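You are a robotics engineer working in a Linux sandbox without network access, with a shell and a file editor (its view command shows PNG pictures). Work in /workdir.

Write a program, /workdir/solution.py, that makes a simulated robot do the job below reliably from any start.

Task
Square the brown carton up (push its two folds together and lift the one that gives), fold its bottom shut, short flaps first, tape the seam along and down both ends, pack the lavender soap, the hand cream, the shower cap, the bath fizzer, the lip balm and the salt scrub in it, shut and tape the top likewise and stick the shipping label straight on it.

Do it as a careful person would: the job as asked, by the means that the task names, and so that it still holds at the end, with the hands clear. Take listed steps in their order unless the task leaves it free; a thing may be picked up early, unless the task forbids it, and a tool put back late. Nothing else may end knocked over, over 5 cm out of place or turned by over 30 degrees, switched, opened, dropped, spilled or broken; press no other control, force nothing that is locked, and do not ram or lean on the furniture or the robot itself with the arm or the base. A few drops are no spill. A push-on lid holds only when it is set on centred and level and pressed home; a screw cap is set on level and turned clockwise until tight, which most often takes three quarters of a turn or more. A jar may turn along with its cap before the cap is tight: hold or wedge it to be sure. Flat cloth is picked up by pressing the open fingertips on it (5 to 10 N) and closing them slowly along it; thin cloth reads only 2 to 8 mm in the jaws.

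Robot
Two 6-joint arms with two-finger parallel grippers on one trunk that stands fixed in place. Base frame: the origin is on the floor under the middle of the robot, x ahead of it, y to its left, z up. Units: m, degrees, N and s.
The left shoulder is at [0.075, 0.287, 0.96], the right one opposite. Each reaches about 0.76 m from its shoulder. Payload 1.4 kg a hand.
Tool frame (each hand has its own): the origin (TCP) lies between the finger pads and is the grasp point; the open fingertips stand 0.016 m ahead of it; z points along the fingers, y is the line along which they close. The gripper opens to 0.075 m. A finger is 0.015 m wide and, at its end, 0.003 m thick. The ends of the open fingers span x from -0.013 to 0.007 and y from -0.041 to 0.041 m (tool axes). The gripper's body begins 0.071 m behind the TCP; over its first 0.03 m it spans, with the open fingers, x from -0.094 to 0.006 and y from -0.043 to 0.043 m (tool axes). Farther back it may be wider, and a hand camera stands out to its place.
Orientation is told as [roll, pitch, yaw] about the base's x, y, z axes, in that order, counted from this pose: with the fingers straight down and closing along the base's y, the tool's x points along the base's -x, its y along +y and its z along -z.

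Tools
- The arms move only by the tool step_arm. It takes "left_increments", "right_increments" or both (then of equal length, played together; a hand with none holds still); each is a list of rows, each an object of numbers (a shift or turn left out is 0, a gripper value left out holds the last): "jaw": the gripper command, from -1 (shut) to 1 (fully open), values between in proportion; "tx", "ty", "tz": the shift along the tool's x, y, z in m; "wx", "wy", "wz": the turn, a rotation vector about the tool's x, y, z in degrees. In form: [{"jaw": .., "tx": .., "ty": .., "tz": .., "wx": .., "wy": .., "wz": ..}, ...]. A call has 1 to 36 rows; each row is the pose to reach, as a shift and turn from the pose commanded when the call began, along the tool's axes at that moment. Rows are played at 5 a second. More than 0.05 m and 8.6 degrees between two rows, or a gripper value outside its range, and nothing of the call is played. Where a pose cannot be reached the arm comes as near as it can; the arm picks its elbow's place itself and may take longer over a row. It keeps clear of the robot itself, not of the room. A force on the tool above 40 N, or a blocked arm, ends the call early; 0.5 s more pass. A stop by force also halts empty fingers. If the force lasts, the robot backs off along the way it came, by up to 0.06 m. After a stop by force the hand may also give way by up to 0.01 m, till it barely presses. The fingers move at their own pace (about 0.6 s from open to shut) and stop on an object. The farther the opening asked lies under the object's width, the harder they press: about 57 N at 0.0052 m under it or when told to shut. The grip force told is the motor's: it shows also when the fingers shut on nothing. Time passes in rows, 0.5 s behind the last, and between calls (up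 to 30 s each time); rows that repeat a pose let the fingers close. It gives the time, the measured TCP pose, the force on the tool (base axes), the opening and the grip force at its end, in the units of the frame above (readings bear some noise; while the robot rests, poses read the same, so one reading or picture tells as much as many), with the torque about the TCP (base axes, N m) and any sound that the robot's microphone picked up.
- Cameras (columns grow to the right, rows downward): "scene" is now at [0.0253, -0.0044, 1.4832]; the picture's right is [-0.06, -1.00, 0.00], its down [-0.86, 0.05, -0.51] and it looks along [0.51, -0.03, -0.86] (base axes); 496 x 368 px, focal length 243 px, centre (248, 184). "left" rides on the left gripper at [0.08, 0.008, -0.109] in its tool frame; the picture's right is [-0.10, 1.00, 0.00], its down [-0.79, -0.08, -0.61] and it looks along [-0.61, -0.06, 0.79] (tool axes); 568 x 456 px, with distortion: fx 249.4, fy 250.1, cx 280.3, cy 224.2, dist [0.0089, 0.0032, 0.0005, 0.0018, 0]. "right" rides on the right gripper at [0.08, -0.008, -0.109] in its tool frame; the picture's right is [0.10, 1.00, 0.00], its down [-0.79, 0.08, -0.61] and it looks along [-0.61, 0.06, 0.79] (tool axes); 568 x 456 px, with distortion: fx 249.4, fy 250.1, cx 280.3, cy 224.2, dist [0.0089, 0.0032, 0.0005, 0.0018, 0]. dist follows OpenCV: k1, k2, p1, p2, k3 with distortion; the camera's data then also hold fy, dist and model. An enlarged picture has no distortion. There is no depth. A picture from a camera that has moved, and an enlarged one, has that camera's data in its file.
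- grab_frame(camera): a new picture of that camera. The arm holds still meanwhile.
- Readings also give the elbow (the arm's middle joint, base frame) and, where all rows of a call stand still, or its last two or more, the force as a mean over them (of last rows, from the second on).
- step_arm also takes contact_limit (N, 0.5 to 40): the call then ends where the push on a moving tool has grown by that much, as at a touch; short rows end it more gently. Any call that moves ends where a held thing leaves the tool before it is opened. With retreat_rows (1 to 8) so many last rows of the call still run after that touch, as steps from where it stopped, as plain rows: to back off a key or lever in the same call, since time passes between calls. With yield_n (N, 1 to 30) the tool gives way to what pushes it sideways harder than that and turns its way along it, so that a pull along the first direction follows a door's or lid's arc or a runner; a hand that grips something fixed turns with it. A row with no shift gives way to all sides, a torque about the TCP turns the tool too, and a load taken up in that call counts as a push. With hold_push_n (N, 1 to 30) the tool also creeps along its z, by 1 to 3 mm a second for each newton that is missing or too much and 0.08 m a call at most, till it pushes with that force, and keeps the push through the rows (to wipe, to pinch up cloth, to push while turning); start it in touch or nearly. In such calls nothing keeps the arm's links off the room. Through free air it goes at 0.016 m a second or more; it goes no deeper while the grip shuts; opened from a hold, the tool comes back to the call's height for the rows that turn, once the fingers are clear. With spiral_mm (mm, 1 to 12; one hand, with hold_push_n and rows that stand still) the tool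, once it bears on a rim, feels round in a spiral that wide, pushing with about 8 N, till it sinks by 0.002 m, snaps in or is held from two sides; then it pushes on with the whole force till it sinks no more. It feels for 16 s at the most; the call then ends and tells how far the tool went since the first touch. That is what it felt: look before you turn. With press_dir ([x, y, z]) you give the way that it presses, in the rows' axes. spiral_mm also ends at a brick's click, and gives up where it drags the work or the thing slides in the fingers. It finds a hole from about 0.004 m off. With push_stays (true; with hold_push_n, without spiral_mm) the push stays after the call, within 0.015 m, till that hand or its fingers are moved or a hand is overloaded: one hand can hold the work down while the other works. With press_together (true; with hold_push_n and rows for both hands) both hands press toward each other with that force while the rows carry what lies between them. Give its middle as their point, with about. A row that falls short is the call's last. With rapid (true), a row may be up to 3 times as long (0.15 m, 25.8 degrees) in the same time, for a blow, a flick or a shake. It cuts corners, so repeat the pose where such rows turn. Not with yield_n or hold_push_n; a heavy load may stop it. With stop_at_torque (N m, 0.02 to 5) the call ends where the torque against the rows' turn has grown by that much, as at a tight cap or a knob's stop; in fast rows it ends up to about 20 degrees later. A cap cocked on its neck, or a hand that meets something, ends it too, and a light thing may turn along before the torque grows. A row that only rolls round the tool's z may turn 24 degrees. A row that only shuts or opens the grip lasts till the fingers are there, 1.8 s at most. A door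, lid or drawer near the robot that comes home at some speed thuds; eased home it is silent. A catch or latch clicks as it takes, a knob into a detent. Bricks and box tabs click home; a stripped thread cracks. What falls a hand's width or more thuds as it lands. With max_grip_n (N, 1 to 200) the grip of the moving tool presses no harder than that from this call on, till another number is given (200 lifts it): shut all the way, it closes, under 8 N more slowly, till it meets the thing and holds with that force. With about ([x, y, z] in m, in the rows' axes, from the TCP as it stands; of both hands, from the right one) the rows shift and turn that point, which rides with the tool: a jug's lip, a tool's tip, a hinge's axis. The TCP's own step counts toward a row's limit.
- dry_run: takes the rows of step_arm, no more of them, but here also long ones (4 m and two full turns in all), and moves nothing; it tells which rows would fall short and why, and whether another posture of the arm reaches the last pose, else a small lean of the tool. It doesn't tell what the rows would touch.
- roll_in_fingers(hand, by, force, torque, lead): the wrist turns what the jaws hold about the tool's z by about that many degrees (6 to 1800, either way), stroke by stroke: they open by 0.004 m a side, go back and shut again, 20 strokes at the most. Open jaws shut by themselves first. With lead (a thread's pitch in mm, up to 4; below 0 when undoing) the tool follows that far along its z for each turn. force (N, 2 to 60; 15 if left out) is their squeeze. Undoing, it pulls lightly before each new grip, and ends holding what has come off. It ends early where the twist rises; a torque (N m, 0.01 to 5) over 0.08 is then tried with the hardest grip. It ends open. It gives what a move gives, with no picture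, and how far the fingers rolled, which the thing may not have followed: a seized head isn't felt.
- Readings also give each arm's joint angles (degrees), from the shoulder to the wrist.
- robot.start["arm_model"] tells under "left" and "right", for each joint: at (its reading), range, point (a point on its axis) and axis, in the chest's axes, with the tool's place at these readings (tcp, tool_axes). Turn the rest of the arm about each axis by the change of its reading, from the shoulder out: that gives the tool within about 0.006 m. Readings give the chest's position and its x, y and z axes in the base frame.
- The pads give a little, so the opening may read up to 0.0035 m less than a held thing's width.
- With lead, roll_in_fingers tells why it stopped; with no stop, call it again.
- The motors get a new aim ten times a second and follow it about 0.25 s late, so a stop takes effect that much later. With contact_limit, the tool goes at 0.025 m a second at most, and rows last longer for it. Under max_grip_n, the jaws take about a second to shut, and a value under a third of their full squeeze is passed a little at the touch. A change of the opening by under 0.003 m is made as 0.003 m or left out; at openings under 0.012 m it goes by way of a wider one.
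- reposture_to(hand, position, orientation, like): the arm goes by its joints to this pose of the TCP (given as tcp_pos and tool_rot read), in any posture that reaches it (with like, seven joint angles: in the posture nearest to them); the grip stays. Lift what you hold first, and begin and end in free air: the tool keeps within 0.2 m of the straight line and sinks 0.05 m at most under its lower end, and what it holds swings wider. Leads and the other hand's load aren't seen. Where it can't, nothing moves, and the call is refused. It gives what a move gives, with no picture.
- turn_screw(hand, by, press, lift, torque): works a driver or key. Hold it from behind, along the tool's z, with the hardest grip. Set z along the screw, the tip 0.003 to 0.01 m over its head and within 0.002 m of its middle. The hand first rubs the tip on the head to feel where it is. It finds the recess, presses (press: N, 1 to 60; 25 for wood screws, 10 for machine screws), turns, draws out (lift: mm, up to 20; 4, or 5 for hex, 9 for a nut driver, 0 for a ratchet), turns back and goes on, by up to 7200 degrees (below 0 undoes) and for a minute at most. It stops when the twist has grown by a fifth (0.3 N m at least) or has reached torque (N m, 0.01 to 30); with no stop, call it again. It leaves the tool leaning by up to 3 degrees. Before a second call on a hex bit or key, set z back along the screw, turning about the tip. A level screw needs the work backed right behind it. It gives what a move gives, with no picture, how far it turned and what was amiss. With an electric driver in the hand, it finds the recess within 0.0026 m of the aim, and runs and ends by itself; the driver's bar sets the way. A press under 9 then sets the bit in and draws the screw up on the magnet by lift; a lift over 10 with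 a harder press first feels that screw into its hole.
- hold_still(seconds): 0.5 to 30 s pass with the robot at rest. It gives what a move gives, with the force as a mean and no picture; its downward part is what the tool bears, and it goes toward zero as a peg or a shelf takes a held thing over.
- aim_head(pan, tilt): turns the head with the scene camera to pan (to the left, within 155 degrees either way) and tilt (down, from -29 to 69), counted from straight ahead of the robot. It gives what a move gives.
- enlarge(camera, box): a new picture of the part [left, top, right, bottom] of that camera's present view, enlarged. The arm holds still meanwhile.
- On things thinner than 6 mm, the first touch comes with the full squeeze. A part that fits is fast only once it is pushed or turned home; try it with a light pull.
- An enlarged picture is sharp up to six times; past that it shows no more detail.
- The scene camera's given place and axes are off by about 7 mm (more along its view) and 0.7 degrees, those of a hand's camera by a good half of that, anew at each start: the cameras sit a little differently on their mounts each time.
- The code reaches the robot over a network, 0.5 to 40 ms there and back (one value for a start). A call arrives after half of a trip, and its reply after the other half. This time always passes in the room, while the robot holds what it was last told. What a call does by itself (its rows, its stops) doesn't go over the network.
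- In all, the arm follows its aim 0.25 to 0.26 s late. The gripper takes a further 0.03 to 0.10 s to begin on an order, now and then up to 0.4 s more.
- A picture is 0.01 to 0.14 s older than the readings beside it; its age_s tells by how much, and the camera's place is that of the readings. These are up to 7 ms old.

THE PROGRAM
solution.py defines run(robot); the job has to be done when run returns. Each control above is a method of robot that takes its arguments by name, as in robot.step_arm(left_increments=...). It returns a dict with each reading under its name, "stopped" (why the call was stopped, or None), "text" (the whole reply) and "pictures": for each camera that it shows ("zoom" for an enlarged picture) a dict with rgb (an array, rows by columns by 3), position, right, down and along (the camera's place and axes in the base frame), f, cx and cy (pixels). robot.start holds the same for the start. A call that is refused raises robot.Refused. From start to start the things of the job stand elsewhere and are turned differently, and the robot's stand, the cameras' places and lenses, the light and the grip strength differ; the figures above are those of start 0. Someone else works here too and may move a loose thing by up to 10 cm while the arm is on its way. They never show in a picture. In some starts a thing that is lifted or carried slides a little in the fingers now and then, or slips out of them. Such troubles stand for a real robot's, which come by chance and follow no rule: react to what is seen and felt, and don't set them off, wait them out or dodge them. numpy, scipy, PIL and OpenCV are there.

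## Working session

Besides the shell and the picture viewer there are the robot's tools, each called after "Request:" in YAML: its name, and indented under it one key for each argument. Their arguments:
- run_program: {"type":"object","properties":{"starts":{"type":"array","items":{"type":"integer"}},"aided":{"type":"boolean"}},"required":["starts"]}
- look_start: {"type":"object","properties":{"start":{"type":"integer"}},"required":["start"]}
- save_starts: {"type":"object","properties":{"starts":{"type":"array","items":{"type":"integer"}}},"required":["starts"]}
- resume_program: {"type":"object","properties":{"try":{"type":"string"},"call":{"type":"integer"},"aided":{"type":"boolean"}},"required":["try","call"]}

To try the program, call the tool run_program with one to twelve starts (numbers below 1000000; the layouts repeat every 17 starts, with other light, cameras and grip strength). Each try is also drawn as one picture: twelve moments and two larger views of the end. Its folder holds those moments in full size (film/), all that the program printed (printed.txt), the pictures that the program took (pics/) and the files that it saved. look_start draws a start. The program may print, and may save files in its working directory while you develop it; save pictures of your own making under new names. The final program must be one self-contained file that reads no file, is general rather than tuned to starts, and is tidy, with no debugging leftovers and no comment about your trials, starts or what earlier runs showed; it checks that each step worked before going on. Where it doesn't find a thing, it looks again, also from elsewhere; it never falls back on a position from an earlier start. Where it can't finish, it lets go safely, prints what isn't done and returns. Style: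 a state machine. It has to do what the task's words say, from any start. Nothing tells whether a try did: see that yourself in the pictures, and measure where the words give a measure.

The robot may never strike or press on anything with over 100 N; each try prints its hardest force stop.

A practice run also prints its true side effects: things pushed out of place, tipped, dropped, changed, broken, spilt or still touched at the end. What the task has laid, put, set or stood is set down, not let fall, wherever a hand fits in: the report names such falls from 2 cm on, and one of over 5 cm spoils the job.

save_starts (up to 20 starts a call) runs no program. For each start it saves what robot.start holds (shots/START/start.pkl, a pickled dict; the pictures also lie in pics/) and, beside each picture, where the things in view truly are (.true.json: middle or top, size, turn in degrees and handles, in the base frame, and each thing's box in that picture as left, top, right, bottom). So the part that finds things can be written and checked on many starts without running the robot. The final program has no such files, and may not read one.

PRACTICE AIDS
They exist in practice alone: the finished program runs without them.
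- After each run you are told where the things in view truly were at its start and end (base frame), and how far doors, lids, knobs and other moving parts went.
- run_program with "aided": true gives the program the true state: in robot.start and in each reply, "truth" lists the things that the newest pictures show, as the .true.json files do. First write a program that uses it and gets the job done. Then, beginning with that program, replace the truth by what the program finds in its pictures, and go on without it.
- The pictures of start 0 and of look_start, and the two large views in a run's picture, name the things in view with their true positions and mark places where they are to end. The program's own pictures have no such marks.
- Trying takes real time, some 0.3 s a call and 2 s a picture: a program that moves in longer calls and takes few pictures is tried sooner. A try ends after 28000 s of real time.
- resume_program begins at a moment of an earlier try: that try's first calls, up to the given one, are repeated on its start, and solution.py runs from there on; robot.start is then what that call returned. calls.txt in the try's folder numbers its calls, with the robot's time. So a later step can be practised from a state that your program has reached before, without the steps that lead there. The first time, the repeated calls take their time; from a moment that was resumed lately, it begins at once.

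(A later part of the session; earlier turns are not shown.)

```bash
cd /workdir; cat src/a_geo.py src/b_plan.py src/c_arms.py
```

```text
import cv2
import numpy as np
from scipy import sparse
from scipy.sparse.csgraph import connected_components
from scipy.spatial.transform import Rotation

# ---------------------------------------------------------------- geometry

X, Y, Z = np.eye(3)
TABLE = 0.74


class Trouble(Exception):
    """A step did not work."""


def V(*a):
    return np.array(a, float)


def unit(v):
    return np.asarray(v, float) / np.linalg.norm(v)


def sin(deg):
    return np.sin(np.radians(deg))


def cos(deg):
    return np.cos(np.radians(deg))


def wrap(deg, period=360):
    return (deg + period / 2) % period - period / 2


def heading(v):
    return np.degrees(np.arctan2(v[1], v[0]))


def turn(axis, deg):
    return Rotation.from_rotvec(unit(axis) * np.radians(deg)).as_matrix()


def spin(k, deg):
    """Turns about axis k by an angle or an array of angles."""
    R = np.zeros(np.shape(deg) + (3, 3))
    i, j = (k + 1) % 3, (k + 2) % 3
    R[..., k, k] = 1
    R[..., i, i] = R[..., j, j] = cos(deg)
    R[..., j, i], R[..., i, j] = sin(deg), -sin(deg)
    return R


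def axes(z, x=None, y=None):
    z = unit(z)
    x = np.cross(y, z) if x is None else x
    x = unit(x - z * np.dot(x, z))
    return np.column_stack([x, np.cross(z, x), z])


def pose(p=(0, 0, 0), R=np.eye(3)):
    T = np.eye(4)
    T[:3, :3], T[:3, 3] = R, p
    return T


def flat(x, y, yaw, z=TABLE):
    return pose([x, y, z], spin(2, yaw))


def inv(T):
    return pose(-T[:3, :3].T @ T[:3, 3], T[:3, :3].T)


def at(T, p):
    return np.asarray(p, float) @ T[:3, :3].T + T[:3, 3]


def shifted(T, d):
    return pose(T[:3, 3] + d, T[:3, :3])


def about(T, point, axis, deg):
    R = turn(axis, deg)
    return pose(point + R @ (T[:3, 3] - point), R @ T[:3, :3])


def rotvec(R):
    return Rotation.from_matrix(R).as_rotvec()


def gap(A, B):
    """Distance and angle between two poses."""
    return V(np.linalg.norm(A[:3, 3] - B[:3, 3]), np.degrees(np.linalg.norm(rotvec(A[:3, :3].T @ B[:3, :3]))))


def blend(A, B, s):
    R = Rotation.from_rotvec(rotvec(A[:3, :3].T @ B[:3, :3]) * s).as_matrix()
    return pose(A[:3, 3] + s * (B[:3, 3] - A[:3, 3]), A[:3, :3] @ R)


def block(T, lo, hi):
    """A box given by two corners in the frame T."""
    return inv(T @ pose((V(*lo) + V(*hi)) / 2)), np.abs(V(*hi) - V(*lo)) / 2


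# -------------------------------------------------------------- kinematics

HANDS = ('left', 'right')
SIDE = {'left': 1.0, 'right': -1.0}
OTHER = {'left': 'right', 'right': 'left'}
DOWN = np.diag([-1.0, 1, -1])
FLANGE = np.array([[0.0, 0, 1], [0, 1, 0], [-1, 0, 0]])
TOOL = V(0.044, 0, 0.1663)
TIP = V(0, 0, 0.016)
LIMITS = np.array([[-148, 173], [-88, 118], [2, 175], [-88, 88], [2, 178], [-118, 118.0]])
SERVO = np.radians(V(350, 330, 330, 17, 17, 10))   # N m per degree between a joint and its command
FLEX = V(0, 0.04, 0.04, 0.45, 0.85, 0.8)           # degrees per N m that the motors do not read


def rpy(angles):
    return Rotation.from_euler('xyz', angles, degrees=True).as_matrix() @ DOWN


def tip(p, R, side=0.0):
    """The tool pose that has its fingertips, or the one at tool y = side, at p."""
    return pose(np.asarray(p, float) - R @ (TIP + Y * side), R)


def tip_of(T, side=0.0):
    return at(T, TIP + Y * side)


def links(h, Q):
    """For postures Q: the places of the joints from the shoulder out, and the axes of the link behind each."""
    s = SIDE[h]
    R1 = spin(2, -s * Q[..., 0])
    R2 = R1 @ spin(1, Q[..., 1])
    R3 = R2 @ spin(1, Q[..., 2] - 90)
    R4 = R3 @ spin(1, Q[..., 3])
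    R5 = R4 @ spin(2, s * (Q[..., 4] - 90)) @ spin(0, -s * Q[..., 5]) @ FLANGE
    shoulder = V(0.06, 0.3 * s, 0.96) + R1 @ V(0.02, 0, 0)
    elbow = shoulder + R2 @ V(0, 0, 0.264)
    wrist = elbow + R3 @ V(0.245, 0, 0.06)
    return (shoulder, elbow, wrist, wrist + R4 @ V(0.074, 0, 0)), (R2, R3, R4, R5)


def fk(h, q):
    p, R = links(h, q)
    return pose(p[3] + R[3] @ TOOL, R[3])


def ik(h, T):
    """The postures for tool poses, and the room that each leaves to the nearest limit (about in degrees)."""
    s, R = SIDE[h], T[..., :3, :3]
    w = T[..., :3, 3] - R @ TOOL - V(0.06, 0.3 * s, 0.96)
    swing = np.degrees(np.arctan2(w[..., 1], w[..., 0]))
    M = spin(2, -swing) @ R @ FLANGE.T
    yaw = np.degrees(np.arcsin(np.clip(M[..., 1, 0], -1, 1)))
    pitch = np.degrees(np.arctan2(-M[..., 2, 0], M[..., 0, 0]))
    roll = np.degrees(np.arctan2(-M[..., 1, 2], M[..., 1, 1]))
    out, up = np.hypot(w[..., 0], w[..., 1]) - 0.02 - 0.074 * cos(pitch), w[..., 2] + 0.074 * sin(pitch)
    d, a, b = np.hypot(out, up), 0.264, np.hypot(0.245, 0.06)
    q2 = np.degrees(np.arctan2(out, up) - np.arccos(np.clip((a * a + d * d - b * b) / (2 * a * d), -1, 1)))
    q3 = 180 + np.degrees(np.arctan2(0.06, 0.245) - np.arccos(np.clip((a * a + b * b - d * d) / (2 * a * b), -1, 1)))
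    Q = np.stack([-s * swing, q2, q3, wrap(pitch - q2 - q3 + 90), 90 + s * yaw, -s * roll], -1)
    return Q, np.minimum(np.minimum(Q - LIMITS[:, 0], LIMITS[:, 1] - Q).min(-1), (a + b - d) * 333)


def jacobian(h, q, point):
    """The motion of a point on the tool, and the tool's turn, for a radian of each joint."""
    s = SIDE[h]
    p, R = links(h, q)
    axis = np.array([-s * Z, R[0][:, 1], R[0][:, 1], R[0][:, 1], s * R[2][:, 2], -s * R[3][:, 2]])
    origin = np.array([V(0.06, 0.3 * s, 0.96), *p, p[3]])
    return np.r_[np.cross(axis, point - origin).T, axis.T]


def weight(h, q):
    """The torques of the arm's own weight on its joints."""
    (shoulder, elbow, wrist, flange), R = links(h, q)
    parts = [(1.0, (shoulder + elbow) / 2, 2), (0.9, (elbow + wrist) / 2, 3), (0.4, wrist, 3), (0.4, flange, 4),
             (0.8, flange + R[3] @ (TOOL + V(-0.032, 0, -0.092)), 6)]
    return sum(-9.81 * mass * jacobian(h, q, p)[2] * (np.arange(6) < n) for mass, p, n in parts)


# ---------------------------------------------------------------- planning

FIXED = [block(pose(), (-0.08, -0.425, 0.85), (0.157, 0.425, 0.895)), block(pose(), (-0.075, -0.035, 0.89), (0, 0.035, 1.6)),
         block(pose(), (-0.08, -0.07, 1.4), (0.08, 0.07, 1.6)), block(pose(), (0.1, -1, 0.6), (1.2, 1, TABLE))]
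POSTURES = np.array([turn(spin(2, way) @ X, lean) @ spin(2, roll) @ DOWN for lean in range(0, 71, 10)
                     for way in np.linspace(0, 360, max(1, int(36 * sin(lean))), endpoint=False) for roll in range(0, 360, 15)])


def hand_balls(width, tips=True):
    """Balls (x, y, z, radius in the tool frame) that stand for a gripper, with or without its fingertips."""
    finger = ((0.0145, -0.008, 0.0015), (0.003, -0.014, 0.003), (-0.01, -0.022, 0.0045), (-0.03, -0.048, 0.0075),
              (-0.045, -0.074, 0.01), (-0.06, -0.1, 0.012))
    out = [(x, s * (width / 2 + r), z, r) for s in (-1, 1) for z, back, r in finger[0 if tips else 2:]
           for x in np.linspace(back + r, 0.006 - r, 2 + int(-back / 0.03))]
    out += [(x, y, -0.081, 0.011) for x in np.linspace(-0.084, -0.004, 4) for y in (-0.033, 0, 0.033)]
    out += [(-0.044, 0, z, 0.036) for z in (-0.115, -0.14)]
    return np.array(out + [(0.088, 0, -0.12, 0.02)] + [(x, 0, -0.13, 0.01) for x in (0.005, 0.03, 0.055)])


def balls(h, Q, hand):
    """Centres (postures x balls x 3) and radii of the balls that stand for an arm."""
    (shoulder, elbow, wrist, flange), R = links(h, np.atleast_2d(Q))
    root = elbow + R[1] @ V(0.05, 0, 0.06)
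    arm = [shoulder + (elbow - shoulder) * k for k in (0.5, 0.75, 1)] + [root + (wrist - root) * k for k in np.linspace(0, 1, 6)]
    arm += [flange + R[2] @ (Z * z) for z in (0, 0.04, 0.07)]
    tool = flange[:, None] + (hand[:, :3] + TOOL) @ R[3].transpose(0, 2, 1)
    return np.concatenate([np.stack(arm, 1), tool], 1), np.r_[0.05, 0.05, 0.06, [0.04] * 5, 0.047, [0.04] * 3, hand[:, 3]]


def arm_at(h, T, width=0.0):
    P, r = balls(h, ik(h, T)[0], hand_balls(width))
    return P[0], r


def clearance(P, r, blocks, other=None):
    """The least distance of each posture's balls from the boxes and from the balls of the other arm."""
    best = np.full(len(P), 9.0)
    for Ti, half in blocks:
        d = np.abs(at(Ti, P)) - half
        best = np.minimum(best, (np.linalg.norm(np.maximum(d, 0), axis=-1) + np.minimum(d.max(-1), 0) - r).min(1))
    if other is not None:
        O, radius = other
        d = np.sqrt(np.maximum((P * P).sum(-1)[..., None] + (O * O).sum(-1) - 2 * P @ O.T, 0))
        best = np.minimum(best, (d - r[:, None] - radius).min((1, 2)))
    return best


def route(h, start, goal, hand, blocks, other, margin=0.025):
    """Postures from start to goal that keep the margin, or as much of it as the two ends allow."""
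    scale, rng = V(1.5, 1.5, 1.2, 0.7, 0.6, 0.4), np.random.default_rng(0)

    def free(Q):
        return clearance(*balls(h, Q, hand), blocks, other)

    def clear(a, b):
        Q = a + (b - a) * np.linspace(0, 1, 2 + int(np.abs((b - a) * scale).max() / 3))[:, None]
        near_ends = [c + 0.0005 * np.linalg.norm((Q - q) * scale, axis=1) for c, q in zip(ends, (start, goal))]
        return np.all(free(Q) >= np.minimum(margin, np.minimum(*near_ends)))

    ends = np.minimum(free([start, goal]) - 0.002, margin)
    if clear(start, goal):
        return [start, goal]
    trees = [[start]], [[goal]]
    for k in range(2000):
        q = start + (goal - start) * rng.uniform(-0.1, 1.1) + rng.normal(size=6) * (6 + k * 0.04) / scale
        q = np.clip(q, LIMITS[:, 0] + 6, LIMITS[:, 1] - 6)
        if free(q)[0] < margin:
            continue
        near = [min(tree, key=lambda way: np.linalg.norm((way[-1] - q) * scale) + 10 * len(way)) for tree in trees]
        linked = [clear(way[-1], q) for way in near]
        if all(linked):
            way, out, i = near[0] + [q] + near[1][::-1], [start], 0
            while i < len(way) - 1:
                i = next(j for j in range(len(way) - 1, i, -1) if j == i + 1 or clear(way[i], way[j]))
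                out.append(way[i])
            return out
        for tree, way, ok in zip(trees, near, linked):
            if ok:
                tree.append(way + [q])
    raise Trouble(f'there is no free way for the {h} arm')


def trace(h, points, scenes, others=None, width=0.0, side=0.0, cost_of=None, R=POSTURES):
    """Tool poses that take a fingertip through the points with reach and clearance to spare, turning little on the way."""
    hand, quat, stages = hand_balls(width, tips=False), Rotation.from_matrix(R).as_quat(), []
    for k, p in enumerate(points):
        T = np.tile(np.eye(4), (len(R), 1, 1))
        T[:, :3, :3], T[:, :3, 3] = R, p - R @ (TIP + Y * side)
        Q, room = ik(h, T)
        ok = np.flatnonzero(room > min(2, room.max() - 3))
        cost = 2 * np.maximum(0, 1 - room[ok] / 20) ** 2 + (0 if cost_of is None else cost_of(k, R[ok]))
        clear = clearance(*balls(h, Q[ok], hand), FIXED + list(scenes[k % len(scenes)]))
        cost += 2 * np.maximum(0, 1 - clear / 0.015) ** 2
        keep = np.argsort(cost)[:400]
        ok, cost, clear, back = ok[keep], cost[keep], clear[keep], None
        if others is not None:
            apart = clearance(*balls(h, Q[ok], hand), [], others[k % len(others)])
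            cost += 3 * np.maximum(0, 1 - apart / 0.035) ** 2
            clear = np.minimum(clear, apart)  # dev
        if stages:
            move = np.degrees(2 * np.arccos(np.minimum(1, np.abs(quat[ok] @ quat[stages[-1][0]].T))))
            total = stages[-1][1] + move / 60 + 0.3 * (move / 20) ** 2
            back, cost = total.argmin(1), cost + total.min(1)
        stages.append((ok, cost, back, T[ok], room[ok], clear))
    i, out = stages[-1][1].argmin(), []
    notes = []  # dev
    for _, _, back, T, room, clear in stages[::-1]:
        out.append(T[i])
        notes.append(f'{room[i]:.0f}/{clear[i] * 1000:.0f}')  # dev
        i = i if back is None else back[i]
    log('   trace', h, round(stages[-1][1].min(), 1), *notes[::-1])  # dev
    return out[::-1]


def choose(h, options, scenes, width=0.0, other=None, cost=0.0, hand=None):
    """Which path (options x steps x poses) has the most reach and clearance to spare; scenes holds each step's boxes."""
    Q, room = ik(h, np.asarray(options))
    room, hand = room.min(1), hand_balls(width, tips=False) if hand is None else hand
    ok = np.argsort(np.broadcast_to(cost, len(room)) - np.minimum(room, 20) / 15)[:400]
    clear, apart = np.full(len(room), -1.0), np.full(len(room), 9.0)
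    steps = [balls(h, Q[ok, k], hand) for k in range(Q.shape[1])]
    clear[ok] = np.min([clearance(*b, FIXED + list(scenes[k % len(scenes)])) for k, b in enumerate(steps)], 0)
    apart[ok] = np.min([clearance(*b, [], other) for b in steps], 0)
    spare = np.array([room / 15, clear / 0.01, apart / 0.03])
    i = int((np.minimum(spare.min(0), 1) + 0.1 * np.minimum(spare, 2).sum(0) - cost).argmax())
    log('   choose', h, i, f'room {room[i]:.0f} clear {clear[i] * 1000:.0f} apart {apart[i] * 1000:.0f}')  # dev
    return i


# -------------------------------------------------------------------- arms

class Load:
    """What a hand holds, in its tool frame: balls that stand for it, its mass and middle, and the point that does the work."""

    def __init__(self, balls=np.zeros((0, 4)), mass=0.0, middle=TIP, point=TIP):
        self.balls, self.mass, self.middle, self.point = balls, mass, middle, point


EMPTY = Load()


class Arms:
    """The two arms, addressed by where the tools truly are.

    The joints are soft, so each command is the aim plus a bias that is learnt from the readings
    as the arm goes, plus the lead that it takes to push with a wanted force."""

    def __init__(self, robot):
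        self.robot, self.last = robot, robot.start
        self.zero = {h: np.zeros(6) for h in HANDS}
        self.bias = {h: np.zeros(6) for h in HANDS}
        self.push = {h: np.zeros(3) for h in HANDS}
        self.drag = {h: np.zeros(3) for h in HANDS}
        self.load = dict.fromkeys(HANDS, EMPTY)
        self.sent = {h: self.read(h) for h in HANDS}
        self.aim = {h: self.tcp(h) for h in HANDS}

    def call(self, name, **args):
        reply = getattr(self.robot, name)(**args)
        if 'left_tcp_pos' in reply:
            self.last = reply
        return reply

    def read(self, h):
        return pose(self.last[h + '_tcp_pos'], rpy(self.last[h + '_tool_rot']))

    def width(self, h):
        return self.last[h + '_width']

    def strain(self, h):
        """The torques with which the motors press toward their command."""
        return SERVO * (ik(h, self.sent[h])[0] - ik(h, self.read(h))[0])

    def joints(self, h):
        q = ik(h, self.read(h))[0]
        return q + self.zero[h] + FLEX * (weight(h, q) - self.strain(h))

    def tcp(self, h):
        return fk(h, self.joints(h))

    def force(self, h):
        """The force with which the tool pushes on its work."""
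        return -np.array(self.last[h + '_force']) - 9.81 * self.load[h].mass * Z

    def body(self, h):
        P, r = balls(h, self.joints(h), np.r_[hand_balls(self.width(h)), self.load[h].balls])
        return P[0], r

    def command(self, h, T):
        q, load = ik(h, T)[0], self.load[h]
        torque = jacobian(h, q, at(T, load.point))[:3].T @ (self.push[h] + self.drag[h]) + 9.81 * load.mass * jacobian(h, q, at(T, load.middle))[2]
        lead = torque * (1 / SERVO + FLEX)
        return fk(h, q - self.zero[h] - FLEX * weight(h, q) + self.bias[h] + lead)

    def move(self, paths, v=0.2, w=40, rest=0, width=None, **options):
        """Takes each hand through its list of poses, together; tells whether a touch ended it early."""
        paths = {h: P if isinstance(P, list) else [P] for h, P in paths.items()}
        rows = {h: [(self.sent[h], self.aim[h])] for h in paths}
        for k in range(max(map(len, paths.values()))):
            goal = {h: P[min(k, len(P) - 1)] for h, P in paths.items()}
            ends = {h: (rows[h][-1], (self.command(h, T), T)) for h, T in goal.items()}
            n = max(1, int(np.ceil(max(max(gap(a[0], b[0]) * 5 / (v, w)) for a, b in ends.values()) - 0.01)))
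            for h, (a, b) in ends.items():
                rows[h] += [(blend(a[0], b[0], i / n), blend(a[1], b[1], i / n)) for i in range(1, n + 1)]
        rows = {h: R[1:] + R[-1:] * rest for h, R in rows.items()}
        return any(self.send({h: R[k:k + 36] for h, R in rows.items()}, width or {}, options)
                   for k in range(0, max(map(len, rows.values())), 36))

    def send(self, rows, width, options):
        args, before = {}, {h: (self.sent[h], self.aim[h]) for h in rows}
        for h, R in rows.items():
            steps = [inv(self.sent[h]) @ T for T, _ in R]
            values = [map(float, (*D[:3, 3], *np.degrees(rotvec(D[:3, :3])))) for D in steps]
            jaw = {'jaw': float(np.clip(width[h] / 0.0375 - 1, -1, 1))} if h in width else {}
            args[h + '_increments'] = [dict(zip(('tx', 'ty', 'tz', 'wx', 'wy', 'wz'), row), **jaw) for row in values]
        reply = self.call('step_arm', **args, **options)
        stopped = reply['stopped'] or ''
        for h, R in rows.items():
            self.sent[h], self.aim[h] = R[-1]
            if "row's line" in stopped:
                line = [(blend(a[0], b[0], s), blend(a[1], b[1], s)) for a, b in zip([before[h]] + R, R) for s in np.linspace(0, 1, 11)]
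                self.sent[h], self.aim[h] = min(line, key=lambda p: np.hypot(*(gap(p[0], self.read(h)) * (1, 0.002))))
            elif stopped or (h + ' hand out of reach' in reply['text'] and any(gap(self.sent[h], self.read(h)) > (0.005, 2))):
                self.sent[h] = self.read(h)
                self.relax(h)
        if stopped and "row's line" not in stopped:
            raise Trouble(stopped)
        if 'would meet' in reply['text']:
            raise Trouble('an arm is in the way of the other')
        return bool(stopped)

    def error(self, h):
        return at(self.aim[h], self.load[h].point) - at(self.tcp(h), self.load[h].point)

    def learn(self, h, most, gain=0.7):
        """Adds to the bias what the tool is off its aim, or off its force along a wanted push; most (N) bounds it."""
        T, wanted = self.tcp(h), np.linalg.norm(self.push[h])
        J = jacobian(h, self.joints(h), at(T, self.load[h].point))
        error = np.r_[self.error(h), rotvec(self.aim[h][:3, :3] @ T[:3, :3].T)]
        n = self.push[h] / max(wanted, 1e-9)
        error[:3] -= n * (n @ error[:3])
        step = np.degrees(np.linalg.lstsq(J, error, rcond=0.01)[0]) + J[:3].T @ n * (wanted - n @ self.force(h)) / SERVO
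        bound = (V(2, 2, 2, 0.3, 0.3, 0.2) + most * V(0.45, 0.45, 0.4, 0.24, 0.17, 0.08)) / SERVO + (wanted > 0) * V(2, 2, 2, 0, 0, 0)
        self.bias[h] = np.clip(self.bias[h] + gain * step, -bound, bound)

    def follow(self, paths, hold=(), most=12, v=0.08, w=30, **options):
        """Like move, but pose by pose, learning the bias on the way; the hands in hold keep their place."""
        paths = {h: P if isinstance(P, list) else [P] for h, P in paths.items()}
        for k in range(max(map(len, paths.values()))):
            goal = {h: self.aim[h] for h in hold} | {h: P[min(k, len(P) - 1)] for h, P in paths.items()}
            self.move(goal, v, w, **options)
            for h in goal:
                self.learn(h, most)

    def settle(self, *hands, near=0.0012, most=6):
        for _ in range(4):
            if all(np.linalg.norm(self.error(h)) < near for h in hands):
                return
            for h in hands:
                self.learn(h, most)
            self.move({h: self.aim[h] for h in hands})

    def forget(self, h):
        self.bias[h], self.push[h], self.drag[h] = np.zeros(6), np.zeros(3), np.zeros(3)

    def relax(self, *hands):
        """Stops pushing: the tools are to stay where they are."""
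        for h in hands:
            self.aim[h] = self.tcp(h)
            self.forget(h)

    def grip(self, h, width, rows=4, **options):
        self.move({h: self.aim[h]}, rest=rows - 1, width={h: width}, **options)

    def touch(self, h, way, force=3):
        return self.move({h: shifted(self.aim[h], way)}, v=0.02, contact_limit=force)

    def travel(self, h, goal, blocks=(), width=None):
        """Takes a hand through free air to a pose, round the boxes and the other arm."""
        q, room = ik(h, goal)
        if room < 0:
            raise Trouble(f'a pose is out of reach of the {h} arm')
        hand = np.r_[hand_balls(max(self.width(h), width or 0)), self.load[h].balls]
        way, path = route(h, ik(h, self.aim[h])[0], q, hand, FIXED + list(blocks), self.body(OTHER[h])), []
        for a, b in zip(way, way[1:]):
            fine = [fk(h, a + (b - a) * s) for s in np.linspace(0, 1, 11)]
            n = max(1, int(np.ceil(10 * max(max(gap(A, B) * 5 / (0.2, 38)) for A, B in zip(fine, fine[1:])))))
            path += [fk(h, a + (b - a) * k / n) for k in range(1, n + 1)]
        self.forget(h)
        self.move({h: path}, v=0.24, w=42, width=None if width is None else {h: width})


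PARK = {h: pose([0.1, 0.62 * s, 1.0], rpy([0, 0, 60 * s])) for h, s in SIDE.items()}
```

```bash
cd /workdir; cat src/d_carton.py src/f_flaps.py src/g_tape.py src/h_flip.py
```

```text
# ------------------------------------------------------- the carton's shape

HALF = V(0.11, 0.075)      # half the inner length and width
FLAP, CARD = 0.075, 0.0035
WALL = 0.101               # height of the long walls; the short ones end CREASE lower at the shut end
CREASE = 0.007
FAR, LEFT, NEAR, RIGHT = range(4)


def flap_frame(S, rim, which, deg):
    """A flap of the standing carton S: origin in the middle of its crease, z up the flap, x out of its outer face."""
    return S @ flat(0, 0, 90 * which, 0) @ pose([HALF[which % 2], 0, rim - CREASE * (1 - which % 2)], spin(1, -deg))


def carton_blocks(S, rim, angles, solid=False):
    out = [block(S, (-0.115, -0.08, 0), (0.115, 0.08, rim))] if solid else []
    for k, deg in enumerate(angles):
        w = HALF[1 - k % 2]
        if deg is not None:
            out.append(block(flap_frame(S, rim, k, deg), (0, -w, 0), (0.004, w, FLAP)))
        if not solid:
            out.append(block(flap_frame(S, rim, k, 0), (0, -w, -rim), (0.004, w, 0)))
    return out


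def crease_short(g, h, S, rim, which, other, skew):
    """A hand's fingertips bend a short flap well past square, so that it stays more than half shut.

    They start apart, which turns a skewed end wall square before the flap's corners can catch on the long flaps."""
    steps = (-22 - skew, -12, -3, 5, 13, 22, 32, 45, 60, 75, 90, 105, 119, 131)
    frames = [flap_frame(S, rim, which, a) for a in steps]
    points = [at(F, [0.005, np.interp(a, [60, 100], [-0.036, 0]), 0.054]) for a, F in zip(steps, frames)]

    def angles(a):
        return (a, 0, other, 0) if which == FAR else (other, 0, a, 0)

    def off_face(k, R):
        y = R[:, :, 1] @ frames[max(k, 2)][:3, :3]
        return (steps[k] < 50) * ((y[:, 0] / 0.2) ** 2 + (np.maximum(np.abs(y[:, 2]) - 0.35, 0) / 0.1) ** 2)

    scenes = [carton_blocks(S, rim, angles(max(a, -10) + (20 if a < 50 else 5))) for a in steps]
    path = trace(h, points, scenes, [g.body(OTHER[h])], width=0.03, cost_of=off_face)
    for k in range(8):
        y, n = path[k][:3, 1], frames[max(k, 2)][:3, 0]
        path[k] = about(path[k], points[k], np.cross(n, y), np.degrees(np.arcsin(y @ n)))
    check(h, path[:8], width=0.04, other=g.body(OTHER[h]))  # dev
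    g.travel(h, path[0], carton_blocks(S, rim, angles(0), solid=True), width=0.04)
    for a, b in ((1, 3), (3, 5), (5, 8), (8, 11), (11, 14)):
        if a == 8:
            g.grip(h, 0)
        g.follow({h: path[a:b]}, hold=[OTHER[h]])
        g.show(steps[b - 1], F=S); g.snap(at(S, Z * rim))  # dev
    g.relax(h)
    g.relax(OTHER[h])
    g.move({h: [shifted(T, points[-1] * (1, 1, 0) - p * (1, 1, 0)) for T, p in zip(path[11:5:-1], points[11:5:-1])]}, v=0.1)


def bar(S, rim, up=0.0, lean=8, y=0.022):
    """The left tool with the slanting edge of its shut fingers lying along the seam."""
    R = S[:3, :3] @ spin(0, -lean) @ axes([cos(50), 0, -sin(50)], x=Z)
    return tip(at(S, [0.058, y, rim + up]), R)


def release(g, h):
    """Lets go of a pinched flap and draws the fingers off it."""
    g.relax(h)
    g.grip(h, 0.035)
    T = g.aim[h]
    ends = [shifted(about(T, tip_of(T), T[:3, 1], deg), Z * 0.04) for deg in range(-30, 31, 5)]
    best = choose(h, [[blend(T, E, 0.5), E] for E in ends], [[]], 0.035, g.body(OTHER[h]), np.abs(np.linspace(-0.3, 0.3, 13)))
    g.move({h: ends[best]}, v=0.08)


NOTCH = V(-0.03, 0, -0.016)   # on the slanting edge of the shut fingers
SWING = {8: 18, 16: 18, 24: 15, 33: 11, 42: 8, 52: 6, 64: 5, 75: 5, 86: 5}   # a long flap's angles, and the force at each


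def edge_path(S, rim, which, x, start, azimuth, lean):
    """Tool poses that come down on a long flap's edge with the fingers' slanting edge and swing it shut."""
    R, path = spin(2, azimuth) @ spin(0, lean) @ axes([-cos(48), 0, -sin(48)], x=Z), []
    for a in (start, *SWING):
        edge = at(flap_frame(S, rim, which, a), [CARD / 2, x if which == RIGHT else -x, FLAP + 0.001])
        path.append(pose(edge, flap_frame(S, rim, which, max(-10, a - 80))[:3, :3] @ R) @ pose(-NOTCH))
    return [shifted(path[0], 0.035 * Z), shifted(path[0], 0.008 * Z)] + path


def plan_edge(h, S, rim, which, start, places, other, angles):
    keys = [(x, az, lean) for x in places for az in range(-60, 61, 5) for lean in range(-30, 31, 10)]
    options = [edge_path(S, rim, which, x, start, az, lean) for x, az, lean in keys]
    cost = V(*[(az / 150) ** 2 + (lean / 80) ** 2 for _, az, lean in keys])
    return options[choose(h, [P[:9] for P in options], [carton_blocks(S, rim, angles)], other=other, cost=cost)]


def crease_long(g, h, path, midway=lambda: None):
    """Bends a long flap flat and lets it come back. The force is steep, so that the light carton neither slides nor tips."""
    g.follow({h: path[1]}, v=0.06)
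    g.settle(h)
    for T, (deg, force) in zip(path[2:], [(0, 12), *SWING.items()]):
        g.push[h] = -force * Z
        g.move({h: T}, v=0.05)
        if deg == 52:
            midway()
        if deg in (24, 52, 86): g.show(deg, F=S_[0]); g.snap(tip_of(T))  # dev
    g.push[h] = np.zeros(3)
    g.move({h: path[-2:5:-1] + [shifted(path[6], Z * up) for up in (0.01, 0.04)]}, v=0.06)


def face_arc(S, rim, which, x, start, reach=0.054):
    """The way of a fingertip that presses a creased long flap flat."""
    along = x if which == RIGHT else -x
    return np.array([at(flap_frame(S, rim, which, a), [0.006, along, reach]) for a in np.linspace(start - 16, 90, 7)])


def shut_long(g, S, rim, start, keep_clear):
    """Presses both long flaps flat and leaves the right hand on them, with a finger on each."""
    turns = [S[:3, :3] @ spin(2, across) @ spin(1, lean) @ DOWN for across in range(30, 56, 5) for lean in range(-50, -19, 5)]
    options, arc = [], face_arc(S, rim, RIGHT, 0.055, start) + 0.004 * Z
    for R in turns:
        y = R[:, 1] * np.sign(R[:, 1] @ S[:3, 1])
        width = min(0.075, 0.042 / (y @ S[:3, 1]))
        options.append([tip(p + y * (width + 0.003) / 2, R) for p in arc])
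    best = choose('right', options, [[block(S, (-0.115, -0.08, 0), (0.115, 0.08, rim))]], 0.06, keep_clear)
    right, width = options[best], min(0.075, 0.042 / abs(turns[best][:, 1] @ S[:3, 1]))
    log(S[:3, :3].T @ turns[best], width)  # dev
    scenes = [carton_blocks(S, rim, (None, a + 8, None, start)) for a in np.linspace(start, 90, 7)]
    left = trace('left', face_arc(S, rim, LEFT, -0.05, start), scenes, [arm_at('right', right[-1], width)])
    blocks = carton_blocks(S, rim, (None, start, None, start), True)
    g.travel('left', left[0], blocks, width=0)
    g.settle('left')
    g.move({'left': left[1:]}, v=0.05)
    g.push['left'] = -9 * Z
    g.follow({'left': [left[-1]] * 2})
    g.show('L2', F=S); g.snap(at(S, Z * rim))  # dev
    g.travel('right', right[0], carton_blocks(S, rim, (None, 90, None, start), True), width=width)
    g.settle('right')
    g.move({'right': right[1:]}, v=0.05)
    g.push['right'] = -15 * Z
    g.follow({'right': [right[-1]] * 2})
    g.show('both', F=S); g.snap(at(S, Z * rim))  # dev
    g.relax('left')
    g.move({'left': shifted(g.aim['left'], 0.05 * Z)}, v=0.06)
    g.follow({'right': [right[-1]] * 2})


def pinch(g, h, S, rim, which, places, blocks):
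    """Takes hold of a standing long flap, to keep the carton in place."""
    F = flap_frame(S, rim, which, 0)
    spots = [at(F, [CARD / 2, x if which == RIGHT else -x, FLAP - 0.025]) for x in places]
    turns = [F[:3, :3] @ spin(0, slope) @ spin(2, flip) @ DOWN for slope in range(-50, 51, 10) for flip in (90, -90)]
    options = [[tip(spot + Z * up, R) for up in (0.04, 0)] for R in turns for spot in spots]
    above, hold = options[choose(h, options, [blocks], 0.04, g.body(OTHER[h]))]
    g.travel(h, above, blocks, width=0.04)
    g.follow({h: [above, hold]}, v=0.05)
    g.grip(h, 0)
    if not 0.0015 < g.width(h) < 0.007:
        raise Trouble('the flap is not between the fingers')
    g.relax(h)
    g.push[h] = -3 * Z


ROLLER = 0.012             # radius; the gun's frame lies in its middle, x from the handle to the nose, y toward the roll
ROLL = V(-0.105, 0.058, 0)
GUN_HALF, GUN_MASS = 0.029, 0.42


def gun_blocks(G):
    return [block(G, (-0.29, 0.025, -0.018), (-0.15, 0.047, 0.018)), block(G, (-0.16, 0.003, -GUN_HALF), (-0.05, 0.113, GUN_HALF)),
            block(G, (-0.06, -0.013, -GUN_HALF), (0.013, 0.04, GUN_HALF))]


GUN_BALLS = np.array([(0, 0, z, 0.016) for z in (-0.015, 0.015)] + [(-0.04, 0.025, 0, 0.03), (*ROLL, 0.06)] + [(x, 0.036, 0, 0.02) for x in (-0.21, -0.245, -0.275)])


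def gun_grasp(roll=180, pitch=0):
    """The left tool on the gun's handle, in the gun's frame; for taping its camera is toward the nose."""
    return pose([-0.18 if roll else -0.235, 0.036, -0.005], spin(1, -pitch) @ spin(2, roll) @ DOWN)


def gun_load(grasp):
    T = inv(grasp)
    return Load(np.c_[at(T, GUN_BALLS[:, :3]), GUN_BALLS[:, 3]], GUN_MASS, at(T, [-0.11, 0.045, 0]), T[:3, 3])


def take_gun(g, G, grasp, blocks):
    T = G @ grasp
    g.travel('left', shifted(T, 0.07 * Z), blocks + gun_blocks(G), width=0.05)
    g.follow({'left': [shifted(T, 0.035 * Z), T]}, v=0.06)
    g.settle('left')
    g.grip('left', 0, rows=5)
    g.show('gun', ['left'])  # dev
    g.load['left'] = gun_load(grasp)
    g.move({'left': shifted(T, 0.04 * Z)}, v=0.06)


def lay_gun(g, G, grasp):
    T = G @ grasp
    g.follow({'left': [shifted(T, 0.02 * Z), shifted(T, 0.008 * Z)]}, v=0.05)
    g.load['left'], g.bias['left'] = EMPTY, np.zeros(6)
    g.move({'left': T}, v=0.03, rest=1)
    g.grip('left', 0.05)
    g.move({'left': shifted(T, 0.07 * Z)}, v=0.08)


def gun_pose(S, x, z, tilt):
    """The gun over the seam with its roller at x, z; with no tilt it points straight down."""
    return S @ pose([x, 0, z], spin(1, tilt) @ np.column_stack([-Z, -X, Y]))


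class Roller:
    """Leads the gun's roller over the faces of the carton S; places are (x, z, tilt) in the carton's frame."""

    def __init__(self, g, S, grasp):
        self.g, self.S, self.grasp, self.free = g, S, grasp, np.zeros(6)

    def pose(self, x, z, tilt):
        return gun_pose(self.S, x, z, tilt) @ self.grasp

    def hover(self, *places):
        self.g.forget('left')
        self.g.bias['left'] = self.free
        self.g.move({'left': [self.pose(*p) for p in places]}, v=0.05, w=25)
        self.g.show(('hover', places[-1]), F=S_[0])  # dev

    def roll(self, places, normal, force, pull=1.0):
        g, R = self.g, self.S[:3, :3]
        g.push['left'], g.drag['left'] = -force * R @ V(normal[0], 0, normal[1]), pull * R @ V(normal[1], 0, -normal[0])
        for p in places:
            g.follow({'left': self.pose(*p)}, v=0.08, w=25, most=5)
            g.show(np.round(p, 3), F=S_[0])  # dev

    def land(self, place, normal, force):
        """Presses on a face and takes the place where it is felt for the true one."""
        self.roll([place] * 2, normal, force, 0)
        n = self.S[:3, :3] @ V(normal[0], 0, normal[1])
        off = n @ self.g.error('left')
        if abs(off) > 0.025 or -n @ self.g.force('left') < 0:
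            raise Trouble('the roller does not meet the carton')
        self.S, self.g.bias['left'] = shifted(self.S, -off * n), self.free


def tape(g, S, rim, grasp):
    """Lays tape up the near end, along the seam and down the far end, and cuts it."""
    end, top, low = HALF[0] + CARD + ROLLER, rim + CARD + ROLLER, rim - 0.06
    gun = Roller(g, S, grasp)
    g.move({'left': gun.pose(-end - 0.018, low, 0)}, v=0.08)
    g.settle('left')
    gun.free = g.bias['left']
    gun.land((-end, low, 0), (-1, 0), 4)
    gun.roll([(-end, z, 0) for z in (rim - 0.04, rim - 0.02)], (-1, 0), 4)
    gun.roll([(-end, rim - 0.006, 0)], (-1, 0), 2.5)
    gun.hover((-end + 0.003, top, 0), (-0.108, top + 0.002, 0))
    gun.land((-0.105, top, 0), (0, 1), 4)
    gun.roll([(x, top, 0) for x in (-0.088, -0.07)], (0, 1), 6)
    gun.roll([(-0.07, top, 0)], (0, 1), 6, 0)
    step_aside(g, S, rim)
    gun.roll([(x, top, a) for x, a in ((-0.04, 8), (-0.01, 19), (0.02, 30), (0.05, 42), (0.075, 52), (0.098, 62))], (0, 1), 6)
    gun.roll([(0.106, top, 62)], (0, 1), 2.5)
    gun.hover((end, top - 0.003, 62), (end + 0.002, rim - 0.01, 62))
    gun.land((end, rim - 0.012, 62), (1, 0), 3)
    low -= 0.012
    gun.roll([(end, z, 62) for z in (rim - 0.035, rim - 0.055, low, low)], (1, 0), 4)
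    gun.roll([(end + 0.002, low, 50), (end + 0.005, low - 0.002, 40), (end + 0.008, low - 0.004, 33)], (1, 0), 4)
    gun.hover((end + 0.035, low, 35), (end + 0.04, rim + 0.05, 35))


def step_aside(g, S, rim):
    """The right hand leaves the seam to the roller and holds the carton down beside it."""
    lane = [block(S, (-0.3, -GUN_HALF, rim + 0.02), (0.4, 0.1, 0.6)), block(S, (-0.115, -0.08, 0), (0.115, 0.08, rim))]
    now = g.aim['right'][:3, :3]
    options = [[tip(at(S, [0.01, -0.058, rim + 0.008]), R)] for R in POSTURES]
    T = options[choose('right', options, [lane], cost=(3 - (POSTURES * now).sum((1, 2))) / 2)][0]
    g.relax('right')
    g.move({'right': shifted(g.aim['right'], 0.025 * Z)}, v=0.06)
    g.move({'right': shifted(T, 0.025 * Z)}, v=0.1, width={'right': 0})
    g.follow({'right': shifted(T, 0.006 * Z)}, v=0.05)
    g.push['right'] = -15 * Z
    g.follow({'right': [T, T]}, v=0.04)


SQUEEZE = 14


def body_frame(S, pitch):
    """The middle of the walls of a carton with a shut bottom: it stands on its open flaps at pitch 0 and upright at 180."""
    corners = np.array([[x, 0, z] for x in (-HALF[0] - CARD, HALF[0] + CARD) for z in (-WALL / 2 - FLAP, WALL / 2 + CARD)])
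    return S @ pose(-Z * (corners @ spin(1, pitch).T)[:, 2].min(), spin(1, pitch))


def body_block(B):
    return block(B, (-0.114, -0.079, -0.126), (0.114, 0.079, 0.054))


def clasp(B, h, way, lean, camera, off=0.0):
    """A tool with its open fingertips on a long wall, leaning along it; the camera is toward the wall (1) or away (-1)."""
    inward, along = -SIDE[h] * Y, spin(1, -way) @ -Z
    R = axes(inward * cos(lean) + along * sin(lean), x=camera * (inward * sin(lean) - along * cos(lean)))
    return B @ tip(-inward * (HALF[1] + CARD + off) - 0.01 * Z, R) @ pose(-0.007 * camera * X)


def carry(g, start, goal, pitch, tilt, blocks, lift=0.012, test=False):
    """Both hands take the carton by its long walls and slide it to the goal, or tip it back by tilt and set it down there."""
    shares = np.linspace(0, 1, 10 if tilt else 5)
    way = [body_frame(blend(start, goal, s), pitch + tilt * s) for s in shares]
    if tilt:
        way, shares = [way[0], *(shifted(B, lift * Z) for B in way), way[-1]], np.r_[0, shares, 1]
    if test: way = [shifted(way[0], Z * z) for z in (0, .02, .04, .06, .08, .08, .08, .04, 0)]; shares = np.zeros(9)  # dev
    keys = [(pitch + along, a, b, camera) for along in range(-40, 101, 10) for camera, leans in ((1, (15, 30, 45, 60)), (-1, (10, 20, 30)))
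            for a in leans for b in leans]
    grips = {}
    for h in HANDS:
        options = np.array([[clasp(B, h, along, a + (b - a) * s, camera) for B, s in zip(way, shares)] for along, a, b, camera in keys])
        swing = np.abs(np.diff(ik(h, options)[0], axis=1)).max((1, 2))
        grips[h] = options[choose(h, options, [blocks + [body_block(B)] for B in way], 0.05, cost=swing / 50)]

    def press(k, off, force, v):
        for h in HANDS:
            g.push[h] = -SIDE[h] * force * way[k][:3, 1]
        g.move({h: shifted(grips[h][k], way[k][:3, 1] * SIDE[h] * off) for h in HANDS}, v=v, w=15)
        g.show(k, F=way[k])  # dev
        return (g.force('right') - g.force('left')) @ way[k][:3, 1] / 2

    for h in HANDS:
        g.travel(h, shifted(grips[h][0], way[0][:3, 1] * SIDE[h] * 0.035), blocks + [body_block(way[0])], width=0.05)
    g.follow({h: [shifted(grips[h][0], way[0][:3, 1] * SIDE[h] * off) for off in (0.015, 0.005)] for h in HANDS}, v=0.05)
    depth = next((d for d in (0, 0.004, 0.008, 0.012) if press(0, -d, SQUEEZE, 0.025) > 0.75 * SQUEEZE), None)
    held = depth is not None
    for k in range(1, len(way)):
        held = held and press(k, -depth, SQUEEZE, 0.05) > 0.4 * SQUEEZE
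        in_hand(g, way[k])  # dev
        if any(gap(true_body(g), way[k]) > (.035, 15)): held = False; break  # dev
    g.relax(*HANDS)
    apart = unit(g.aim['left'][:3, 3] - g.aim['right'][:3, 3])
    g.move({h: shifted(g.aim[h], apart * SIDE[h] * 0.04) for h in HANDS}, v=0.04)
    if not held:
        raise Trouble('the carton has slipped from between the hands')
```

```bash
cd /workdir; cat src/dev_rig.py src/lib.py src/x1.py src/x2.py src/mk.sh last.sh; ls runs | tail -20
```

```text
import pickle, os, time
np.set_printoptions(precision=4, suppress=True, linewidth=170)
def log(*a):
    with open('log.txt', 'a') as f: print(*a, file=f)
def each(run, name):
    with open(f'/workdir/runs/{run}/{name}.pkl', 'rb') as f:
        while True:
            try: yield pickle.load(f)
            except EOFError: return
def cam_pose(pic): return pose(pic['position'], np.column_stack([pic['right'], pic['down'], pic['along']]))
def proj(pic, p):
    d = at(inv(cam_pose(pic)), p)
    return np.stack([pic['cx'] + pic['f'] * d[..., 0] / d[..., 2], pic['cy'] + pic.get('fy', pic['f']) * d[..., 1] / d[..., 2]], -1)
ZERO11 = {'left': V(-0.14, 0.47, -0.63, 2.5, -0.18, -1.65), 'right': V(-0.12, 0.0, 0.12, 1.37, -0.19, -0.53)}
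def mm(p): return (np.asarray(p) * 1000).round().astype(int)
class Dev(Arms):
    KEEP = ('zero', 'bias', 'push', 'drag', 'sent', 'aim', 'n', 'truth')
    def __init__(self, robot):
        self.n = 0; self.truth = {}; super().__init__(robot)
    def call(self, name, **kw):
        with open('states.pkl', 'ab') as f: pickle.dump({k: getattr(self, k) for k in self.KEEP}, f)
        r = super().call(name, **kw); self.n += 1
        if 'truth' in r and r['pictures']:
            self.fresh = r['truth']
            for t in r['truth']: self.truth[t['name']] = t
            with open('truth.pkl', 'ab') as f: pickle.dump((self.n, name, r['truth']), f)
        if name == 'step_arm':
            extra = [l for l in r['text'].split('\n') if not l.startswith(('t:', 'stops so far', 'left_', 'right_', 'chest', 'head', 'left joints', 'right joints'))]
            if extra: log('   call', self.n, '|', ' / '.join(extra).replace("the force on the tool changed by as much as was asked; the commanded pose now lies on the row's line, as far along as the tool got", 'CONTACT')[:300])
        return r
    def mark(self, name, **kw):
        log('MARK', name, self.n); pickle.dump(({k: getattr(self, k) for k in self.KEEP}, kw), open(f'mark_{name}.pkl', 'wb'))
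    def restore(self, run, name):
        d, kw = pickle.load(open(f'/workdir/runs/{run}/mark_{name}.pkl', 'rb')); d.pop('load', 0); self.__dict__.update(d); return kw
    def back(self, run, n): self.__dict__.update(next(d for d in each(run, 'states') if d['n'] == n))
    def old(self, run, n):
        for k, cmd, r in each(run, 'rec'):
            if k <= n: self.sent = dict(cmd)
        for k, name, things in each(run, 'truth'):
            if k <= n: self.truth.update({t['name']: t for t in things})
        self.n = n; self.zero = ZERO11; self.aim = {h: self.tcp(h) for h in HANDS}
    def show(self, tag='', hands=HANDS, F=None):
        out = []
        for h in hands:
            T = self.tcp(h); R = np.eye(3) if F is None else F[:3, :3].T; p = at(T, self.load[h].point); p = p if F is None else at(inv(F), p)
            out.append(f"{h[0]} {mm(p)} e{mm(-R @ self.error(h))} {gap(T, self.aim[h])[1]:.0f}d F{(R @ self.force(h)).round().astype(int)} w{self.width(h) * 1000:.0f}")
        log(f'[{self.n}] {tag}', ' | '.join(out))
    def snap(self, p, times=2.5, tag=''):
        if not hasattr(self, 'pic'): self.pic = self.call('grab_frame', camera='scene')['pictures']['scene']
        u, v = proj(self.pic, p); H, W = self.pic['rgb'].shape[:2]; a, b = W / times / 2, H / times / 2
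        u = np.clip(u, a, W - a); v = np.clip(v, b, H - b)
        self.call('enlarge', camera='scene', box=[int(u - a), int(v - b), int(u + a), int(v + b)]); self.tell(tag)
    def peek(self, h, tag=''):
        pic = self.call('grab_frame', camera=h)['pictures'][h]; self.tell(tag); return pic
    def tell(self, tag=''):
        out = []
        for t in self.fresh:
            if t['name'].startswith('brown carton') and 'now' in t: out.append(f"{''.join(w[0] for w in t['name'][13:].replace(' flap','').replace('bottom','Bottom').replace('top','Top').split())}={t['now']:.0f}")
            elif t['name'] == 'brown carton': out.append(f"{mm(t['centre'])}y{t['yaw']:.0f}t{t.get('tilt','')}")
            elif 'tape' in t['name']: out.append(f"{t['name']} {mm(t['centre'])} y{t['yaw']:.0f} t{t['tilt']} z{mm(t['foot_top_z'])}")
        log('     ', tag, ' '.join(sorted(out)))
def check(h, Ts, blocks=(), width=0.0, other=None, tag=''):
    Q, room = ik(h, np.array(Ts))
    log('   check', tag, h, 'room', room.round(), 'clear', mm(clearance(*balls(h, Q, hand_balls(width, False)), FIXED[:3] + list(blocks))), 'apart', mm(clearance(*balls(h, Q, hand_balls(width)), [], other)) if other is not None else '')
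def true_stand(g, th=90):
    c = g.truth['brown carton']; R = turn(Z, c['yaw'] + 180)
    return pose(V(*c['centre'][:2], TABLE) + R @ V(-0.075 * cos(th), -0.075 * sin(th) - 0.00175, 0), R)
def true_gun(g):
    t = g.truth.get('red tape gun', {'centre': [0.441, 0.409], 'yaw': 1}); return flat(*t['centre'][:2], t['yaw'], TABLE + GUN_HALF) @ pose([0.136, -0.053, 0])
def run(robot):
    g = Dev(robot)
    try: trial(g)
    except Trouble as e:
        log('TROUBLE', e); g.show()
S_ = [np.eye(4)]
def true_upright(g):
    t = g.truth['brown carton inside']; return flat(*t['top'][:2], wrap(t['yaw'] - 30, 180) + 30)
FEEDER11 = [block(flat(.615, .217, -9), (-.085, -.06, 0), (.08, .06, .08)), block(flat(.391, -.342, -4), (-.11, -.135, 0), (.11, .135, .04))]
G11 = flat(0.42, 0.46, -55, TABLE + GUN_HALF) @ pose(-ROLL)
PARTS = {'': (0, .0768, 0), 'back wall': (0, -.0768, 0), 'left wall': (.1118, 0, 0), 'right wall': (-.1118, 0, 0), 'front bottom flap': (0, .0375, .0523), 'back bottom flap': (0, -.0375, .0523),
         'left bottom flap': (.0725, 0, .0455), 'right bottom flap': (-.0725, 0, .0455), 'inside': (0, 0, .0445)}
def true_body(g):
    A, B = [], []
    for t in g.fresh:
        n = t['name'][13:]
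        if t['name'].startswith('brown carton') and n in PARTS: A.append(PARTS[n]); B.append(t.get('centre', t.get('top')))
    A, B = np.array(A), np.array(B); R = Rotation.align_vectors(B - B.mean(0), A - A.mean(0))[0].as_matrix()
    return pose(B.mean(0) - R @ A.mean(0), R)
def in_hand(g, B):
    g.snap(B[:3, 3], 2); T = true_body(g); D = inv(B) @ T
    log('      carton off', mm(D[:3, 3]), np.degrees(rotvec(D[:3, :3])).round(), 'tips', *[mm(at(inv(T), tip_of(g.tcp(h), s * g.width(h) / 2))) for h in HANDS for s in (-1, 1)])
import glob, json
for f in sorted(glob.glob('/workdir/src/[a-z]_*.py')) + ['/workdir/src/dev_rig.py']: exec(open(f).read())
exec(open('/workdir/dev/tools.py').read().split('\n', 1)[1])
log = print
def trial(g):
    g.back('054_start11',296); blocks=FEEDER11+gun_blocks(G11)
    def where():
        g.snap(V(.4,0,.86),2); T=true_body(g); return flat(*T[:2,3],heading(T[:3,1])-90,0.8655), T[2,3]
    B,_=where()
    for L,R,w in [((0,12,-1),(0,12,-1),.05),((0,12,1),(0,12,1),.05),((0,22,-1),(0,22,-1),.05),((0,32,-1),(0,32,-1),.05),((0,45,1),(0,45,1),.05),((0,60,1),(0,60,1),.05),((0,75,1),(35,75,1),.05),((0,88,1),(40,88,1),.05),((0,30,1),(0,30,1),0),((0,30,-1),(0,30,-1),0)]:
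        K=dict(left=L,right=R); P={h:clasp(B,h,*K[h]) for h in HANDS}; n=B[:3,1]
        log(L,R,w,[int(ik(h,P[h])[1]) for h in HANDS])
        try:
            for h in HANDS: g.travel(h,shifted(P[h],n*SIDE[h]*.03),blocks+[body_block(B)],width=w)
            g.follow({h:shifted(P[h],n*SIDE[h]*.006) for h in HANDS},v=.05)
            for h in HANDS: g.push[h]=-SIDE[h]*12*n
            g.move(P,v=.025); g.show('in',F=B)
            g.move({h:shifted(P[h],Z*.02) for h in HANDS},v=.04,rest=3); g.show('up',F=B); in_hand(g,shifted(B,Z*.02))
            g.move(P,v=.04); g.relax(*HANDS); g.move({h:shifted(g.aim[h],n*SIDE[h]*.03) for h in HANDS},v=.05); B,_=where()
        except Trouble as e: log(e)
def trial(g):
    g.restore('038_start11','two'); rim=0.176; release(g,'right'); g.snap(V(.4,0,.92)); S=true_stand(g,90); C=at(S,Z*rim)
    low=bar(S,rim,-0.012); out=[bar(S,rim,0.02,10),shifted(bar(S,rim,0.07,20),S[:3,1]*0.015),shifted(bar(S,rim,0.12,35),S[:3,1]*0.04)]
    O=[arm_at('left',low)]*7+[arm_at('left',out[-1])]*4
    P=long_path(g,'right',S,rim,RIGHT,0.03,O,0)
    blocks=carton_blocks(S,rim,(65,0,65,0),True)
    g.travel('right',P[0],blocks,width=0)
    check('left',[low]+out,carton_blocks(S,rim,(None,0,None,35)),other=g.body('right'))
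    g.travel('left',bar(S,rim,0.05,10),blocks,width=0)
    g.follow({'left':[bar(S,rim,0.03,8),bar(S,rim,0.01),low,low]}); g.show('bar',F=S); g.snap(C); g.peek('right')
    for a,b in ((1,4),(4,7)):
        g.follow({'right':P[a:b]},hold=['left']); g.show(b,F=S); g.snap(C)
    g.relax('left'); g.move({'left':out},v=0.08); g.show('out',F=S); g.snap(C)
    g.follow({'right':P[7:]}); g.show('L1',F=S); g.snap(C)
    g.push['right']=-Z*15; g.follow({'right':[P[-1]]*2}); g.show('L1',F=S); g.snap(C); g.mark('L1',S=S)
#!/bin/bash
cd /workdir/src; cat [a-z]_*.py dev_rig.py "$@" > /workdir/solution.py; python3 -c "import ast;ast.parse(open('/workdir/solution.py').read())"
#!/bin/bash
# usage: last.sh cols scale [skip] ; prints log + montage of program's pictures
cd /workdir; R=$(ls -d runs/* | sort -V | tail -1); echo $R; date; cat $R/log.txt
python3 mont.py pics/m.png ${1:-4} ${2:-1} $(ls $R/pics/*.png | grep -v '/000_' | tail -n +${3:-1} | head -${4:-100})
038_start11
039_start11
040_start11
041_start11
042_start11
043_start11
044_start11
045_start11
046_start11
047_start11
048_start11
049_start11
050_start11
051_start11
052_start11
053_start11
054_start11
055_start11
056_start11
057_start11
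```

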